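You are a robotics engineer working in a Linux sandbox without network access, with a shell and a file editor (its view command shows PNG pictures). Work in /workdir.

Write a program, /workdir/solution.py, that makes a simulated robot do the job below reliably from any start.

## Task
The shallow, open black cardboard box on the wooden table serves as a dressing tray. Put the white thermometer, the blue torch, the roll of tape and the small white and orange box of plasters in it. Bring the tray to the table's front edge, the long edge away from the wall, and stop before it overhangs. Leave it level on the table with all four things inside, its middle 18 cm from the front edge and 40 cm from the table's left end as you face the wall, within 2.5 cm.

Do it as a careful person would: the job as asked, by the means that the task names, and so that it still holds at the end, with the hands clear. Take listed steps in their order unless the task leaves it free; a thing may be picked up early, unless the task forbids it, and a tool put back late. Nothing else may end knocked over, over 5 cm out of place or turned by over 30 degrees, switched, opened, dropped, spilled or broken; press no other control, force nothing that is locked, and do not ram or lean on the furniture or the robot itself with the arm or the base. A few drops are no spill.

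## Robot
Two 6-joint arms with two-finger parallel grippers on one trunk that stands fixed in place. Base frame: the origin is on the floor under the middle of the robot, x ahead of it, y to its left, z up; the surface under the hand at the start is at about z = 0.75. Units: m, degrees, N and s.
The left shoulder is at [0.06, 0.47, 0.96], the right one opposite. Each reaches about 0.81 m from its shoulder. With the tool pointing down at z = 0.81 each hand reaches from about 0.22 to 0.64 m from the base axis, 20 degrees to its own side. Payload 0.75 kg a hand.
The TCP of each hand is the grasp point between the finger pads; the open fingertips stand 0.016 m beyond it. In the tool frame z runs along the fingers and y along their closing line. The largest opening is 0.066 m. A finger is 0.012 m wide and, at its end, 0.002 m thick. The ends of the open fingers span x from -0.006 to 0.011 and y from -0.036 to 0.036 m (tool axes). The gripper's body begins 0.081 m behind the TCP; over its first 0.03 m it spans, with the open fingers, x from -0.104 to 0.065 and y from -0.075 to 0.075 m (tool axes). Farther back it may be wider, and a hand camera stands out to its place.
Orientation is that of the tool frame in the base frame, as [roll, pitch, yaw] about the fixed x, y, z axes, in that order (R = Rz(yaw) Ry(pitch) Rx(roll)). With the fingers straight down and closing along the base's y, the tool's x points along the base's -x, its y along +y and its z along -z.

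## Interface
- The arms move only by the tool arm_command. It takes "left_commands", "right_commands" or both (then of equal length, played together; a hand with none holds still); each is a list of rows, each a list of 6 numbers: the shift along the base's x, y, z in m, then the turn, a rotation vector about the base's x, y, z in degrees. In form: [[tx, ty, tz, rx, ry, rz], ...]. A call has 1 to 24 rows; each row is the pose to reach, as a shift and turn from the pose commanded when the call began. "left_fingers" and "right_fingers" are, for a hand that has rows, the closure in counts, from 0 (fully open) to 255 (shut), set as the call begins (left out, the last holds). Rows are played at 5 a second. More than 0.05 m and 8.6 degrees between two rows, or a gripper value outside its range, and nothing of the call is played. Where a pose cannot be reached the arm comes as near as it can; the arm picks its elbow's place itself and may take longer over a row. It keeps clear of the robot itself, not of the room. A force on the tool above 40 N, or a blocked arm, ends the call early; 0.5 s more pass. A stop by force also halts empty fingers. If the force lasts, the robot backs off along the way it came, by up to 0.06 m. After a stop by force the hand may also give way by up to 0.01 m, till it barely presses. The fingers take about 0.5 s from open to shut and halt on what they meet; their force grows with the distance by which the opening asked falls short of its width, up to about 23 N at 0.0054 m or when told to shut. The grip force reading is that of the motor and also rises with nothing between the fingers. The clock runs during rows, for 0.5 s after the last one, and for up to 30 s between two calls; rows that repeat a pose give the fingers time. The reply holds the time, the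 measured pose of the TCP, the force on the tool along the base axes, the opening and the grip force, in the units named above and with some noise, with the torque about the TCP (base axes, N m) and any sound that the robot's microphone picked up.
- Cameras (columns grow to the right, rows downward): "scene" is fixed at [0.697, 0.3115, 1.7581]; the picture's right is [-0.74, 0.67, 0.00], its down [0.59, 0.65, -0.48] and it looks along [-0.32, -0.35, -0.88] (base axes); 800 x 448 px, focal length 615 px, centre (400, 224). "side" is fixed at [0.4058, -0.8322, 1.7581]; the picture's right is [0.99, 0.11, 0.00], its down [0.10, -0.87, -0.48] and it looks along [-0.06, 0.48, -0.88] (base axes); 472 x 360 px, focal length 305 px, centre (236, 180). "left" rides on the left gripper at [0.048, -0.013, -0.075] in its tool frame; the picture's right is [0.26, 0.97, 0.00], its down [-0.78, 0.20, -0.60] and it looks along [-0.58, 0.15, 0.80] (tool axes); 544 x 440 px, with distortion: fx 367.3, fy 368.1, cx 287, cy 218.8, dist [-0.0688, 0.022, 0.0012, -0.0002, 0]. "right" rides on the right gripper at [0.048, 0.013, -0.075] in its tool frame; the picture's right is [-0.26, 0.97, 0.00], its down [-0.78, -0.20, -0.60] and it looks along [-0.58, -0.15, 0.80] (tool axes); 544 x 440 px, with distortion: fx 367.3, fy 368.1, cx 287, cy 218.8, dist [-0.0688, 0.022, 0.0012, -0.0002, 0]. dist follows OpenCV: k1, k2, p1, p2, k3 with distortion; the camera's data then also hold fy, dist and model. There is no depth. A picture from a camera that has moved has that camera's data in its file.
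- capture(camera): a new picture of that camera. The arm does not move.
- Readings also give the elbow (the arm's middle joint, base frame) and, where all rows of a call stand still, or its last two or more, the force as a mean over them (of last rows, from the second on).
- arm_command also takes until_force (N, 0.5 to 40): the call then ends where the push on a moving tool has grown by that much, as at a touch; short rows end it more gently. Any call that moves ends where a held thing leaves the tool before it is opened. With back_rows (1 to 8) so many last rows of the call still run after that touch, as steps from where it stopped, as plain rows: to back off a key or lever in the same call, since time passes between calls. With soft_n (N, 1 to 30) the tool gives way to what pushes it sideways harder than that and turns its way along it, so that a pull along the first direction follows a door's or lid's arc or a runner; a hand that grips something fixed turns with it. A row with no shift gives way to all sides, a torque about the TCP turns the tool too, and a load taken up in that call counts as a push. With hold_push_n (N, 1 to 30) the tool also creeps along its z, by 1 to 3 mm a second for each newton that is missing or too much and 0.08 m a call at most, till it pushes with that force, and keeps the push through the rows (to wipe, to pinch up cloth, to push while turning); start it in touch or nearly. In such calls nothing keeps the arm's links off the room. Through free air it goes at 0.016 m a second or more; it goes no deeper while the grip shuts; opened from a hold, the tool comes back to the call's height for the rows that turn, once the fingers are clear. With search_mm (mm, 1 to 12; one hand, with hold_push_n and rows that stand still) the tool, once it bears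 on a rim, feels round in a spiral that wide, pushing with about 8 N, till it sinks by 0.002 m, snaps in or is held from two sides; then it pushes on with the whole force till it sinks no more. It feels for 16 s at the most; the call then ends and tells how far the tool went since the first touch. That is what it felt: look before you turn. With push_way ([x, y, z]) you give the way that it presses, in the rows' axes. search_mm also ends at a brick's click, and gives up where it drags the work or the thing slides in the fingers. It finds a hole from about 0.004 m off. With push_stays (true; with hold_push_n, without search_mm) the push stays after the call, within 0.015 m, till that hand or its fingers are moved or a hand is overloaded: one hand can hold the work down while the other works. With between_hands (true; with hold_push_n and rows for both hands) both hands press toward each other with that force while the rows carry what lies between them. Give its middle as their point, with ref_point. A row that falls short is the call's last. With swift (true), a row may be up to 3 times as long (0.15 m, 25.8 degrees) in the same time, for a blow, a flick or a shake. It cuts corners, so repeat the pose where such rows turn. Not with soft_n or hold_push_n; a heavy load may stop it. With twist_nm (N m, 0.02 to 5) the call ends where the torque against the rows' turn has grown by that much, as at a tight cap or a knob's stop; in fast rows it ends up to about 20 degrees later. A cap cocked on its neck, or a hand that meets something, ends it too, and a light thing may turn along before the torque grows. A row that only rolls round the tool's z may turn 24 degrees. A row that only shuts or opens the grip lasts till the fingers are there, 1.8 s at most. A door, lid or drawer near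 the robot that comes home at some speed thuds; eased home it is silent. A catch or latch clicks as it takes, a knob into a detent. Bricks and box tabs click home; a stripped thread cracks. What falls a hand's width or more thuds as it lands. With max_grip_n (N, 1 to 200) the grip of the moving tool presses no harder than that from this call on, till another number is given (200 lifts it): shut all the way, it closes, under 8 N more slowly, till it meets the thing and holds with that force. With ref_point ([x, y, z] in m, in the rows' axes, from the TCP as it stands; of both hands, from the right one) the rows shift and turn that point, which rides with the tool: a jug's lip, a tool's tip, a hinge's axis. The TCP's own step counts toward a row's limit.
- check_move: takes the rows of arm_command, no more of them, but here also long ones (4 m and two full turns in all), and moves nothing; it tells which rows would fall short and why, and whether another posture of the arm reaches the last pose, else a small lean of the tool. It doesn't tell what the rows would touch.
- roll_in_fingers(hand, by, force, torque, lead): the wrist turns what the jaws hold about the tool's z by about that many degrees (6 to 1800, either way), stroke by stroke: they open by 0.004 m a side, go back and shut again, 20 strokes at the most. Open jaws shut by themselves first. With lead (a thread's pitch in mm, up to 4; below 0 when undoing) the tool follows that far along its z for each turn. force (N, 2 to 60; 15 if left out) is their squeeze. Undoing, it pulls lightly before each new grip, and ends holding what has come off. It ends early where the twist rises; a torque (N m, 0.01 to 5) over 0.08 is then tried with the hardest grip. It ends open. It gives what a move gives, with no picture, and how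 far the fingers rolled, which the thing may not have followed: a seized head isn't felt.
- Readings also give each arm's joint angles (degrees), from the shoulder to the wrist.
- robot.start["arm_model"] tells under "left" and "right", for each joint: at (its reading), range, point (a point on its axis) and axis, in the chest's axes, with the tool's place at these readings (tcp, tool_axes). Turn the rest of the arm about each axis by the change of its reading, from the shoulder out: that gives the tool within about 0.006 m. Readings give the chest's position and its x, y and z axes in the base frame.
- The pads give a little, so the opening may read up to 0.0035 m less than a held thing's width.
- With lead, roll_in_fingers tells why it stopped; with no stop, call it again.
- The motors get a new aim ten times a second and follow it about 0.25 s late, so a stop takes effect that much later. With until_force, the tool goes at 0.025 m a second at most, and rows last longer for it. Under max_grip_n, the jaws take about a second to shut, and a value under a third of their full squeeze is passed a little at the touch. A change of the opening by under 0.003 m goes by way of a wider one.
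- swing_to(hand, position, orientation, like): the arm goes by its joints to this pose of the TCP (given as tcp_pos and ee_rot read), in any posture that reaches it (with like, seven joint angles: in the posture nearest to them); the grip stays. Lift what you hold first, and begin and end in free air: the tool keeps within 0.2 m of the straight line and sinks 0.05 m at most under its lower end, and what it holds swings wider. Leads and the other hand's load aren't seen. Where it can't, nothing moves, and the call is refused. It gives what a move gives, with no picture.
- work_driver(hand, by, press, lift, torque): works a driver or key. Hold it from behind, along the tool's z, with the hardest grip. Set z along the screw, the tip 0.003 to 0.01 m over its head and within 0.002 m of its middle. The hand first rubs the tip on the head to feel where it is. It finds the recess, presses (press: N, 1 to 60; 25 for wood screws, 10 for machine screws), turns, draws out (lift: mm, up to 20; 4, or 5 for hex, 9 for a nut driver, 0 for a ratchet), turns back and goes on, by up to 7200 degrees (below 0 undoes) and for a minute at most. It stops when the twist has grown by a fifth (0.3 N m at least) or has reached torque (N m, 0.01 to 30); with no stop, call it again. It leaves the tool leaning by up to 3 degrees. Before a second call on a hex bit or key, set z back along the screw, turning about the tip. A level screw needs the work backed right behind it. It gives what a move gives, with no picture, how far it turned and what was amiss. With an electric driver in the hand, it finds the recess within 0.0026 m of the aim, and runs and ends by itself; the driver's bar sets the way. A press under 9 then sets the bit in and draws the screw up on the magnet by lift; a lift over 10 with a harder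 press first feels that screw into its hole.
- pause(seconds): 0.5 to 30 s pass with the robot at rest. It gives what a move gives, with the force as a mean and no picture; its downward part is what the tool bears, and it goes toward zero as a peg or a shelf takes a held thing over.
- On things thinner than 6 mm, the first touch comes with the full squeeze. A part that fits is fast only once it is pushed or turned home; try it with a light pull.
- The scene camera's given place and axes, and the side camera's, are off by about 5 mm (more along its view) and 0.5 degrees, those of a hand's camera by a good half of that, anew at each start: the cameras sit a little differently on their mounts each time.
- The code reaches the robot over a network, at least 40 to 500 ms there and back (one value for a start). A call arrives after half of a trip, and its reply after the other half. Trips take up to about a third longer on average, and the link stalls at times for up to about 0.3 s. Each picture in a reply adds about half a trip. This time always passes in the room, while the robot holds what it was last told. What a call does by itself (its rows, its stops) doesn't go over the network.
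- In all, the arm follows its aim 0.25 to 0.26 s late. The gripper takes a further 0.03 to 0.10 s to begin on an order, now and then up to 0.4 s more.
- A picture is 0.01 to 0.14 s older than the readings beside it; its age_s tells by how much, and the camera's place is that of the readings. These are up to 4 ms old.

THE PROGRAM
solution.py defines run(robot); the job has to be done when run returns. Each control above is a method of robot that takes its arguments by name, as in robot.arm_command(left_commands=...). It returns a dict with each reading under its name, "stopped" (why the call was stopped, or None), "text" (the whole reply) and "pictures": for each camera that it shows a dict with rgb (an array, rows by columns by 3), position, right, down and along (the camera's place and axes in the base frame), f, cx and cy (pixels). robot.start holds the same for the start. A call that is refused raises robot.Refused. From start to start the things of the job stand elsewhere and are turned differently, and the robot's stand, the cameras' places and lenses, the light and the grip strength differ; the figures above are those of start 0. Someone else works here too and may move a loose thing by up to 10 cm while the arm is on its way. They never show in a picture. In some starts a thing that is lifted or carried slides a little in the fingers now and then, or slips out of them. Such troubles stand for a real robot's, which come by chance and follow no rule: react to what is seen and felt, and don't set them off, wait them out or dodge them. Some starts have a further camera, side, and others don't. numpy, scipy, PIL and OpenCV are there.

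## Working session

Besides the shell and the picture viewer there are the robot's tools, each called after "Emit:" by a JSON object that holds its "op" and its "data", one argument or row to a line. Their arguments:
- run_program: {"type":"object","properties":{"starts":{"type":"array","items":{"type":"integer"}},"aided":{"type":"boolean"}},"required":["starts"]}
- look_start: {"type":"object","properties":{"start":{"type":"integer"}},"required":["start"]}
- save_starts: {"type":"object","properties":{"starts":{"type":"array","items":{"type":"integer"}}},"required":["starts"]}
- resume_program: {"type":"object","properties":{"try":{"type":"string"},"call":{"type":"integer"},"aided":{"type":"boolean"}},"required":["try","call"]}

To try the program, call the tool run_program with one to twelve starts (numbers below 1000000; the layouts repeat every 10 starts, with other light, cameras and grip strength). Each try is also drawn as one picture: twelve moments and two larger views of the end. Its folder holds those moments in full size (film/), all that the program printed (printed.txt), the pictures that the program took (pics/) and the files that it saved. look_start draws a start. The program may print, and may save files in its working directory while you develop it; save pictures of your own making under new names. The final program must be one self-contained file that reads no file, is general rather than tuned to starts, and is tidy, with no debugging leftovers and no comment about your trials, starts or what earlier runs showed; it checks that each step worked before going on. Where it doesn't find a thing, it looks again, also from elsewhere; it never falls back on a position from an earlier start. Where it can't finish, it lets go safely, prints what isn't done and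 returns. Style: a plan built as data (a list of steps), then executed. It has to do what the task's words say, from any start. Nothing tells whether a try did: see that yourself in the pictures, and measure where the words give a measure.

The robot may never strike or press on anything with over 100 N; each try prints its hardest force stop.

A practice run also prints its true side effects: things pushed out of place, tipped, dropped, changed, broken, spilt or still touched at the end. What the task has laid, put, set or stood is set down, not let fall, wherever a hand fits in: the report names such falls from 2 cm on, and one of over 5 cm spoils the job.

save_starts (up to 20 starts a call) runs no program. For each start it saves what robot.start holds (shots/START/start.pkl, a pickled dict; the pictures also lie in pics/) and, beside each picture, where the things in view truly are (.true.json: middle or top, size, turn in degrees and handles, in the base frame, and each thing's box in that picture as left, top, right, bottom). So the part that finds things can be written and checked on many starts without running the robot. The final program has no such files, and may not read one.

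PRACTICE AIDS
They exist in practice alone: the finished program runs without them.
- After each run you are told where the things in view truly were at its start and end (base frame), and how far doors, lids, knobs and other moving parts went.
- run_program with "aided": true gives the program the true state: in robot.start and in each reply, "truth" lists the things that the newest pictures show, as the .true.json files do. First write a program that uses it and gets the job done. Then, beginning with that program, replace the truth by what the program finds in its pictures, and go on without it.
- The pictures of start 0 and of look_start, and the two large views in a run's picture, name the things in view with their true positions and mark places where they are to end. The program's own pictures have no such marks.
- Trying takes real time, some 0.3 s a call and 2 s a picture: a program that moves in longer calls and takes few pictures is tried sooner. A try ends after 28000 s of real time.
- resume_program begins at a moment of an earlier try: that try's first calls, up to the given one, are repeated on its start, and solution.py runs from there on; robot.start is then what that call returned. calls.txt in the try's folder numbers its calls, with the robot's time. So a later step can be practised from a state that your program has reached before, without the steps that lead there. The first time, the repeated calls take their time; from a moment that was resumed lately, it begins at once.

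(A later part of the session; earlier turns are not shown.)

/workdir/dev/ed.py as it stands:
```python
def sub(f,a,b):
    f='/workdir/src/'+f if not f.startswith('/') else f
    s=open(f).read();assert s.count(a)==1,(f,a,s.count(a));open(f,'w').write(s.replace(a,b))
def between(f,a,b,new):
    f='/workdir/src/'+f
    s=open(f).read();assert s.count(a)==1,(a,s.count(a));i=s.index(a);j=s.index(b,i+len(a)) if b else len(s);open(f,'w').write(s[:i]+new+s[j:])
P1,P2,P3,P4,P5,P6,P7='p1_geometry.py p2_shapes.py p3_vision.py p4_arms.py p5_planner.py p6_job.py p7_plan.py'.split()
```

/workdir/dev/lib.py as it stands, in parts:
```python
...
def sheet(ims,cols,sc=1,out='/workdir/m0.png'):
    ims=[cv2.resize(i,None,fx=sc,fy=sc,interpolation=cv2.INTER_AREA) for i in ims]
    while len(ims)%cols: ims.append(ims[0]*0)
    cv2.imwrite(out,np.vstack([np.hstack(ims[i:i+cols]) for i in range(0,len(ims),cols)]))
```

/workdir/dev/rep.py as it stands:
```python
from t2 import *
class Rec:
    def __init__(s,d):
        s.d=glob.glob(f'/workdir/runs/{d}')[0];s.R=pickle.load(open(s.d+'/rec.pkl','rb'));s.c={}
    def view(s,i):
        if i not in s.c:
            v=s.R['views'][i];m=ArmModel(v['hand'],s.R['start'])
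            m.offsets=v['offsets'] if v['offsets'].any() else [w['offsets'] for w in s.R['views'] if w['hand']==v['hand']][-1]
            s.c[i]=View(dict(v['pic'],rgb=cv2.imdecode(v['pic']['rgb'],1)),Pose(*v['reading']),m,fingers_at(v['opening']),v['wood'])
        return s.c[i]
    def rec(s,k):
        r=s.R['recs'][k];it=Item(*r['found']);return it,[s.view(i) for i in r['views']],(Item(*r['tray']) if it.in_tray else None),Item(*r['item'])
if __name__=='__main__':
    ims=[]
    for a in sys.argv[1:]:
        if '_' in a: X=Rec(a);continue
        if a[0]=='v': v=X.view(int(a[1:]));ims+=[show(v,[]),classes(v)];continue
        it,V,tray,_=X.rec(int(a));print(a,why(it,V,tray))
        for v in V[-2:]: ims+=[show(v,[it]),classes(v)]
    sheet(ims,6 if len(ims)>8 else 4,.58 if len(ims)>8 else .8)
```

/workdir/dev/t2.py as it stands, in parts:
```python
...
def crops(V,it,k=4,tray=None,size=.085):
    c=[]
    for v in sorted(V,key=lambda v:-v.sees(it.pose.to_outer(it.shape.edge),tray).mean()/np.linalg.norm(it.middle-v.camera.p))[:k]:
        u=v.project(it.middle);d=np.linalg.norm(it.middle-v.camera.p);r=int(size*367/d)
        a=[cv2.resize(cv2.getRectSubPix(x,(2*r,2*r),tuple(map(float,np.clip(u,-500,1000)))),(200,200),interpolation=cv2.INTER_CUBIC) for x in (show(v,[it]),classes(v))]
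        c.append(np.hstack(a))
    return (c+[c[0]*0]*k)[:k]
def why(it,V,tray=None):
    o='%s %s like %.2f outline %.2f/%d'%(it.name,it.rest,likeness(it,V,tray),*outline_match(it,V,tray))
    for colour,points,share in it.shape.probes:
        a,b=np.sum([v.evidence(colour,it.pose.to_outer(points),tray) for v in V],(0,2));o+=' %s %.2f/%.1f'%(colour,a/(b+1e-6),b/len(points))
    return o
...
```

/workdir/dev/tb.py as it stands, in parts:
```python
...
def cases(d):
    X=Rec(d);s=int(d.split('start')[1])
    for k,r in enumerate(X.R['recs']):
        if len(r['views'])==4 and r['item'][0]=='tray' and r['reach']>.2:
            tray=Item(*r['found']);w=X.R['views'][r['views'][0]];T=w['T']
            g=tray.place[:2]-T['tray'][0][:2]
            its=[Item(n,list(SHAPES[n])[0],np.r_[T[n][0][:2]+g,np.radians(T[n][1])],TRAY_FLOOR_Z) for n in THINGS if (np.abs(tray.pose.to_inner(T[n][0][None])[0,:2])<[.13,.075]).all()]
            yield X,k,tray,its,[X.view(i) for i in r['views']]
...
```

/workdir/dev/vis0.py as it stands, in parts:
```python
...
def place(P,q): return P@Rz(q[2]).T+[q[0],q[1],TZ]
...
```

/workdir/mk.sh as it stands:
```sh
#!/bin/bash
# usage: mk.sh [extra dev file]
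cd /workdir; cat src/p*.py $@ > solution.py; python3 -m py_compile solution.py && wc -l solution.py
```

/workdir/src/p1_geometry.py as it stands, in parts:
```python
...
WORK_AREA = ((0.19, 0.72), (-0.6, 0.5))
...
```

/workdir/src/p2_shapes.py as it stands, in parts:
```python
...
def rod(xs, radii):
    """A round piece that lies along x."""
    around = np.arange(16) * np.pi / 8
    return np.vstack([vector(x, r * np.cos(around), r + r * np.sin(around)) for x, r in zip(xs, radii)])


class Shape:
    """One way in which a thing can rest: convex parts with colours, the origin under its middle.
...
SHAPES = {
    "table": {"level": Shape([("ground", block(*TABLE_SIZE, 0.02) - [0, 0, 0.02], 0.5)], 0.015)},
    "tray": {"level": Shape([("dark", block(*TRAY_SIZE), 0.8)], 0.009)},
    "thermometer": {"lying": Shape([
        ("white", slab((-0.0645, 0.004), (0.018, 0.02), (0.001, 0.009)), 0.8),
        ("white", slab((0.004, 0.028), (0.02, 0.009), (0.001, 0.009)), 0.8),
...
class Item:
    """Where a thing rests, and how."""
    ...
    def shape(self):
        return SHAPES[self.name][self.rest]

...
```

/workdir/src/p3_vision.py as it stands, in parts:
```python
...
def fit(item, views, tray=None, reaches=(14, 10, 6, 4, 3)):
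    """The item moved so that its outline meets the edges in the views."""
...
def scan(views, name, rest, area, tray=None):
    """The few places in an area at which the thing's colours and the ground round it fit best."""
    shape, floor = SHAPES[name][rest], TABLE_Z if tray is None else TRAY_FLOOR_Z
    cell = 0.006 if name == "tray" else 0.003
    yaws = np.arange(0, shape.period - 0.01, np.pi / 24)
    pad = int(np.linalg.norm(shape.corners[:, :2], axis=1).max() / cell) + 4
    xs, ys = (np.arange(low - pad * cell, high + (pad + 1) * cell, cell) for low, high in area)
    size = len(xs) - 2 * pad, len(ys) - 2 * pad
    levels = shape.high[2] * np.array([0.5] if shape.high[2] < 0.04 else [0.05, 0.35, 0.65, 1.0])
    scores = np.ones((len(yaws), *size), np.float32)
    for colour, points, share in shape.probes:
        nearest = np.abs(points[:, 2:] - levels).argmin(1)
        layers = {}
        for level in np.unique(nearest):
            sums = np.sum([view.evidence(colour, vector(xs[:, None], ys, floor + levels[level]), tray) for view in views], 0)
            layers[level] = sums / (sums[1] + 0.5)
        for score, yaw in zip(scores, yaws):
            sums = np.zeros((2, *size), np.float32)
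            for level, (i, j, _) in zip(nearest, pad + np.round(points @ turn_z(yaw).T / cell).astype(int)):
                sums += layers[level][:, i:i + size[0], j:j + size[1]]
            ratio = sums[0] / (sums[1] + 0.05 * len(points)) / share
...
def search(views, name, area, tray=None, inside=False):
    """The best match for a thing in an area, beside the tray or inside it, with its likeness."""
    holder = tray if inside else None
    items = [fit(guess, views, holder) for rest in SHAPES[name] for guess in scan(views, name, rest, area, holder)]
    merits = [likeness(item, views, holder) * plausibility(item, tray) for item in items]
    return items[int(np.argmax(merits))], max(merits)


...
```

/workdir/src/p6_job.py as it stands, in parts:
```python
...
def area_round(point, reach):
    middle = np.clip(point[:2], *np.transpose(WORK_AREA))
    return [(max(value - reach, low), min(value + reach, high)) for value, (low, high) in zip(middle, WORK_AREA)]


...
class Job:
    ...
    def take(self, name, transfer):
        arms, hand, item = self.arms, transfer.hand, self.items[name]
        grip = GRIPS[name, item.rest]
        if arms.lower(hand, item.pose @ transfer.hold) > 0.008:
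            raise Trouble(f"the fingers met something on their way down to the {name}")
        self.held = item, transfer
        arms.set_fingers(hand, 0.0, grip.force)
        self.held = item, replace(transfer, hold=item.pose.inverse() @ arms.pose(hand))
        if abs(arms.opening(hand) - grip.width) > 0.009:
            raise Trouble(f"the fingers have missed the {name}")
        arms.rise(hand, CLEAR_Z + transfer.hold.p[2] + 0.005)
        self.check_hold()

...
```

```bash
cd /workdir && grep -v ' mv ' runs/011_start19/log.txt | cut -c1-170 | head -24; cd dev; cat > v1.py <<'EOF'
from rep import *
X=Rec(sys.argv[1]);n=sys.argv[2];idx=eval(sys.argv[3]);V=[X.view(i) for i in idx]
T=X.R['views'][idx[-1]]['T'][n]
it=fit(Item(n,list(SHAPES[n])[0],np.r_[T[0][:2],np.radians(T[1])]),V)
print(why(it,V));
for i,v in zip(idx,V): print(i,why(it,[v]))
sheet(crops(V,it,8),4)
EOF
python3 v1.py 011_start19 tape 'range(10,18)' | grep -v '0.00/0 '
```

```text
   0.0 #0 > survey
  24.5 #20      search 10 tray/leve(498,-16,90) 0.91
  24.5 #20      search 10 therm/lyin(223,-352,-114) 0.90
  24.5 #20      search 10 torch/lyin(296,237,38) 0.68
  24.5 #20      search 10 tape/on e(425,-355,166) 0.46
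  24.5 #20      search 10 plast/stan(183,-12,13) 0.46
  24.5 #20 > find tape
  52.4 #30    rec0 [10, 11, 12, 13] tray/leve(499,-15,90) -> tray/leve(499,-16,90) 0.88 true(501,-13,792,-90,t0)
  52.4 #30      search 4 tape/on e(427,-355,117) 0.47
  52.4 #30      search 4 tape/lyin*(552,-16,0) 0.00
  68.3 #40    rec1 [14, 15, 16, 17] tray/leve(499,-15,90) -> tray/leve(499,-16,90) 0.86 true(501,-13,792,-90,t0)
  68.3 #40      search 8 tape/on e(426,-353,122) 0.47
  68.3 #40      search 8 tape/lyin*(561,107,0) 0.00
  97.9 #61    rec2 [24, 25, 26, 27] tray/leve(499,-15,90) -> tray/leve(499,-16,90) 0.91 true(501,-13,792,-90,t0)
  97.9 #61      search 18 tape/lyin(428,-355,6) 0.86
  97.9 #61      search 18 tape/lyin*(477,104,0) 0.00
  97.9 #61 > find plasters
 116.7 #71    rec3 [28, 29, 30, 31] tray/leve(499,-15,90) -> tray/leve(499,-16,90) 0.92 true(501,-13,792,-90,t0)
 116.7 #71      search 4 plast/stan(208,-28,88) 0.78
 116.7 #71      search 4 plast/stan*(567,94,90) 0.00
 116.7 #71    plan right tray_zone c2.1 al-35 h-2 pit17/-4 gap10/5 therm/lyin*(495,-54,89) tilt8 lift0
 116.7 #71 > aim thermometer
 130.6 #77    rec4 [32, 33] tray/leve(499,-15,90) -> tray/leve(499,-16,90) 0.89 true(501,-13,792,-90,t0)
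 130.6 #77    rec5 [32] therm/lyin(223,-352,-114) -> therm/lyin(225,-352,-114) 0.91 true(227,-346,755,-114,t0)
tape lying like 0.86 outline 0.86/83 pink 0.88/1.9 ground 0.67/2.2
10 tape lying like 0.86 outline 0.86/44 pink 0.76/0.9 ground 0.74/1.0
12 tape lying like 0.70 outline 0.76/39 pink 1.00/1.0 ground 0.53/1.0
```

View /workdir/m0.png

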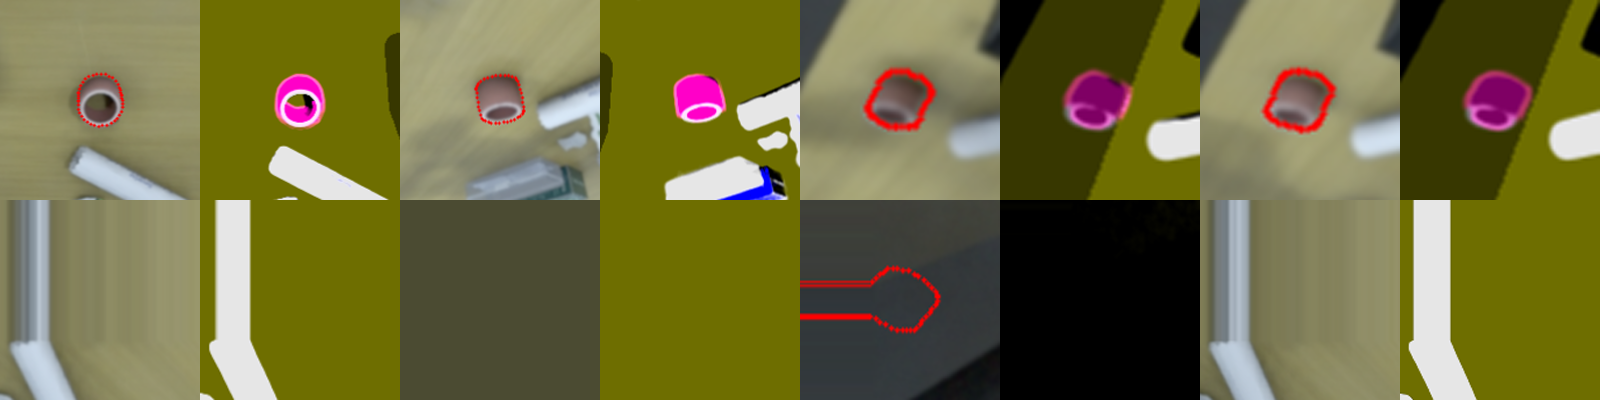

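```bash
cd /workdir/dev; cat > v2.py <<'EOF'
from rep import *
X=Rec(sys.argv[1]);n=sys.argv[2];idx=eval(sys.argv[3]);V=[X.view(i) for i in idx]
T=X.R['views'][idx[-1]]['T'][n];print(T)
for rest in SHAPES[n]:
    for g in scan(V,n,rest,WORK_AREA):
        f=fit(g,V);print(rest,g.place*[1e3,1e3,57],f.place*[1e3,1e3,57],why(f,V))
EOF
python3 v2.py 011_start19 tape 'range(10,14)'; python3 v2.py 011_start19 plasters 'range(10)'
```

```text
(array([ 0.4, -0.4,  0.8]), -177.0, 52.4, 0)
lying [ 415. -333.    0.] [ 415.3 -336.5    5.7] tape lying like 0.19 outline 0.19/16 pink 0.57/2.0 ground 0.80/2.1
lying [ 406. -360.    0.] [ 407.5 -358.    -2.1] tape lying like 0.12 outline 0.12/10 pink 0.52/2.0 ground 0.77/2.0
lying [ 445. -342.    0.] [ 441.7 -348.4   -5.2] tape lying like 0.11 outline 0.11/11 pink 0.54/2.2 ground 0.68/2.7
lying [ 445. -378.    0.] [ 442.9 -377.4    0. ] tape lying like 0.10 outline 0.10/9 pink 0.41/2.0 ground 0.67/2.3
lying [ 424. -378.    0.] [ 408.2 -376.    -8.1] tape lying like 0.02 outline 0.06/5 pink 0.12/2.0 ground 0.74/2.0
on edge [ 415.  -351.   134.3] [ 425.8 -352.5  121. ] tape on edge like 0.61 outline 0.61/58 pink 0.82/1.8 ground 0.68/2.0
on edge [ 415.  -357.   171.6] [ 424.2 -352.3  179.3] tape on edge like 0.46 outline 0.46/44 pink 0.87/2.0 ground 0.57/2.0
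on edge [ 415. -342.   97.] [ 420.7 -344.4  120.3] tape on edge like 0.40 outline 0.40/36 pink 0.79/1.9 ground 0.72/2.1
on edge [ 439. -351.    0.] [ 425.5 -352.5    1. ] tape on edge like 0.45 outline 0.45/43 pink 0.82/1.9 ground 0.64/2.0
on edge [ 439.  -366.   141.8] [ 427.6 -356.4  115.6] tape on edge like 0.48 outline 0.48/46 pink 0.79/1.8 ground 0.61/2.0
(array([ 0.2, -0. ,  0.8]), 88.0, 24.5, 0)
standing [190.  -48.  164.1] [182.6 -46.1 174.7] plasters standing like 0.49 outline 0.49/76 solid 0.94/2.1 white 0.89/1.0 pink 0.11/1.0 ground 0.43/2.2
standing [190.   -6.    7.5] [183.2  -7.4   7.3] plasters standing like 0.50 outline 0.50/83 solid 0.90/2.4 white 0.92/1.1 pink 0.11/1.1 ground 0.42/2.1
standing [193.  -27.  164.1] [186.  -25.4 159.5] plasters standing like 0.28 outline 0.28/45 solid 0.97/2.6 white 0.87/0.9 pink 0.32/0.9 ground 0.43/2.4
standing [199.    0.  149.2] [192.2   3.2 150.9] plasters standing like 0.27 outline 0.27/56 solid 0.88/3.1 white 0.80/1.6 pink 0.22/1.6 ground 0.55/2.7
standing [202.  -39.  126.8] [195.5 -27.8 118. ] plasters standing like 0.42 outline 0.43/84 solid 0.96/3.2 white 0.86/1.4 pink 0.23/1.4 ground 0.37/2.8
on edge [ 190. -480.   97.] [ 190.2 -487.8   89.7] plasters on edge like 0.25 outline 0.25/12 solid 0.90/0.7 white 0.97/0.4 ground 0.83/0.4
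on edge [ 193.  -444.    89.5] [ 190.2 -440.3   88.9] plasters on edge like 0.30 outline 0.30/26 solid 0.90/1.1 white 0.89/0.9 ground 0.61/0.7
on edge [ 190.  -504.    89.5] [ 185.2 -513.    82.9] plasters on edge like 0.28 outline 0.29/11 solid 0.84/0.5 white 0.97/0.3 ground 0.82/0.3
on edge [ 538.  -531.    59.7] [ 549.6 -539.3   60.4] plasters on edge like 0.38 outline 0.58/57 solid 0.95/1.0 white 0.40/0.8 ground 0.55/1.1
on edge [ 190.  -423.    89.5] [ 189.8 -419.5   89.6] plasters on edge like 0.27 outline 0.27/26 solid 0.89/1.1 white 0.86/0.9 ground 0.54/0.9
lying [ 544.  -573.    59.7] [ 553.  -561.2   63. ] plasters lying like 0.25 outline 0.41/41 solid 0.97/1.0 white 0.98/0.9 ground 0.34/1.1
lying [691.   15.  126.8] [693.9  14.7 136.4] plasters lying like 0.30 outline 0.30/55 solid 0.81/2.0 white 0.74/2.1 ground 0.57/1.9
lying [ 526. -324.   97.] [ 519.9 -321.4   94.8] plasters lying like 0.19 outline 0.19/54 solid 0.71/2.6 white 0.77/2.4 ground 0.77/3.2
lying [709.  24.  97.] [693.4  22.2  96.8] plasters lying like 0.41 outline 0.41/83 solid 0.86/2.2 white 0.82/2.3 ground 0.59/2.0
lying [ 568.  -519.     7.5] [ 578.6 -528.9   -0.6] plasters lying like 0.29 outline 0.30/29 solid 0.86/0.9 white 0.93/0.8 ground 0.55/1.0
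```

```bash
cd /workdir/dev; cat > b1.py <<'EOF'
# tape search benchmark: survey and close views
from rep import *
import lib
n='tape'
def mk(share): return Shape([("pink", (rod((0, 0.024), (0.018, 0.018)) - [0, 0, 0.018])[:, [1, 2, 0]], share)], 0.004, 0.1)
S=[mk(.4),mk(.6),mk(.75)]
for d in sys.argv[1:]:
    X=Rec(d);cases=[(list(range(10)),None,None)]
    for r in X.R['recs']:
        if r['item'][0]==n: cases.append((r['views'],Item(*r['item']),Item(*r['tray'])))
    o=d[4:]
    for idx,it,tray in cases:
        V=[X.view(i) for i in idx];T=X.R['views'][idx[-1]]['T'].get(n)
        o+=' |'+('*' if it and it.in_tray else '')
        for s in S:
            SHAPES[n]['lying']=s
            f,m=search(V,n,area_round(it.place,.14) if it else WORK_AREA,tray,bool(it and it.in_tray))
            o+=' %2.0f%s'%(m*100,'x' if np.linalg.norm(f.place[:2]-T[0][:2])>.014 else 'e' if f.rest!='lying' else '')
    print(o,flush=True)
EOF
(python3 b1.py 011_start1{0,1,2,3,4} 010_start18 009_start{1,2,3}  > /tmp/a.txt &  python3 b1.py 011_start1{5,6,7,9} 009_start{4,5,6,7,9} > /tmp/b.txt; wait); cat /tmp/a.txt /tmp/b.txt
```

```text
start10 | 92 90 91 | 56e 86 86 | 84 84 84 |* 74 76 77 |* 60 57e 57e
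start11 | 86 87 88 | 79 78 78 | 79 79 79 |* 59 57 57 |* 74 76 76
start12 | 90 90 90 | 53e 86 86 | 54 54 54 |* 75 83 83 |* 61 61 61
start13 | 85 83 85 | 54 38e 38e | 62 43 42e |* 62 62 60 |* 73 73 72
start14 | 81 92 93 | 86 86 86 | 86 86 74 |* 62 62 62 |* 60e 60e 60e
start18 | 81 79 79 | 78 82 82 | 86 86 86 | 75 71 57 | 43e 76 78 | 79 75 79 |* 25 14 12e |* 37 36 29e |* 56 56 57
start1 | 90 90 90 | 77 78 78 | 47e 83 83 |* 77 51 41
start2 | 86 88 87 | 86 86 86 | 51e 79 81 |* 86 86 70
start3 | 85 85 85 | 72 67 57e | 73 65 52 |* 55 50 40
start15 | 88 87 89 | 75 77 71 | 74 77 77 |* 66 67 67 |* 66 68 68
start16 | 94 90 90 | 76 82 86 | 79 80 80 |* 28 19 15e |* 66 69 69
start17 | 53e 91 89 | 53e 86 86 | 86 86 86 | 44e 66 66 | 65 69 55 | 52e 79 64 |* 36 29 27e |* 66 66 66
start19 | 50e 85 85 | 55e 86 86 | 76 76 76 |* 76 80 81 |* 56e 57 57
start4 | 84 83 86 | 86 86 86 | 84 84 69
start5 | 89 90 90 | 53e 86 83 | 56e 86 78 |* 69 63 67
start6 | 92 92 92 | 52e 71 71 | 49e 86 86 | 84 84 84 | 86 86 86 | 82 84 84 | 86 86 86 | 78 69 55 | 82 71 57 |* 53 45 36
start7 | 81 88 90 | 82 80 74 | 77 82 74 | 63 65 56 | 75 75 70 | 82 70 56 |* 59 49 39
start9 | 87 87 87 | 78 82 78 | 86 83 66 |* 40 27 21 |* 31 21 20e
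```

```bash
cd /workdir/dev; python3 - <<'EOF'
from ed import *
sub(P3,"""    for colour, points, share in shape.probes:
        nearest =""","""    for colour, points, share in shape.probes:
        share = max(share, 0.6) if colour == shape.probes[0][0] else share
        nearest =""")
sub(P6,"item.pose @ transfer.hold) > 0.008:","item.pose @ transfer.hold) > 0.011:")
sub('/workdir/dev/b1.py',"S=[mk(.4),mk(.6),mk(.75)]","S=[mk(.4)]")
EOF
(python3 b1.py 011_start1{0,1,2,3,4} 010_start18 009_start{1,2,3}  > /tmp/a.txt &  python3 b1.py 011_start1{5,6,7,9} 009_start{4,5,6,7,9} > /tmp/b.txt; wait); cat /tmp/a.txt /tmp/b.txt; cd ..; ./mk.sh dev/dbg.py
```

```text
start10 | 90 | 86 | 84 |* 76 |* 57e
start11 | 87 | 78 | 79 |* 57 |* 76
start12 | 90 | 86 | 54 |* 83 |* 61
start13 | 83 | 50 | 64 |* 62 |* 73
start14 | 92 | 86 | 86 |* 62 |* 60e
start18 | 79 | 82 | 86 | 74 | 76 | 75 |* 20 |* 42 |* 56
start1 | 90 | 78 | 83 |* 75
start2 | 88 | 86 | 79 |* 86
start3 | 85 | 74 | 73 |* 55
start15 | 87 | 77 | 77 |* 67 |* 68
start16 | 90 | 82 | 80 |* 29 |* 69
start17 | 91 | 86 | 86 | 66 | 69 | 79 |* 35 |* 66
start19 | 85 | 86 | 76 |* 80 |* 57
start4 | 83 | 86 | 84
start5 | 90 | 86 | 86 |* 63
start6 | 92 | 71 | 86 | 84 | 86 | 84 | 86 | 76 | 82 |* 55
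start7 | 88 | 80 | 82 | 65 | 75 | 82 |* 59
start9 | 87 | 82 | 86 |* 40 |* 31
1484 solution.py
```

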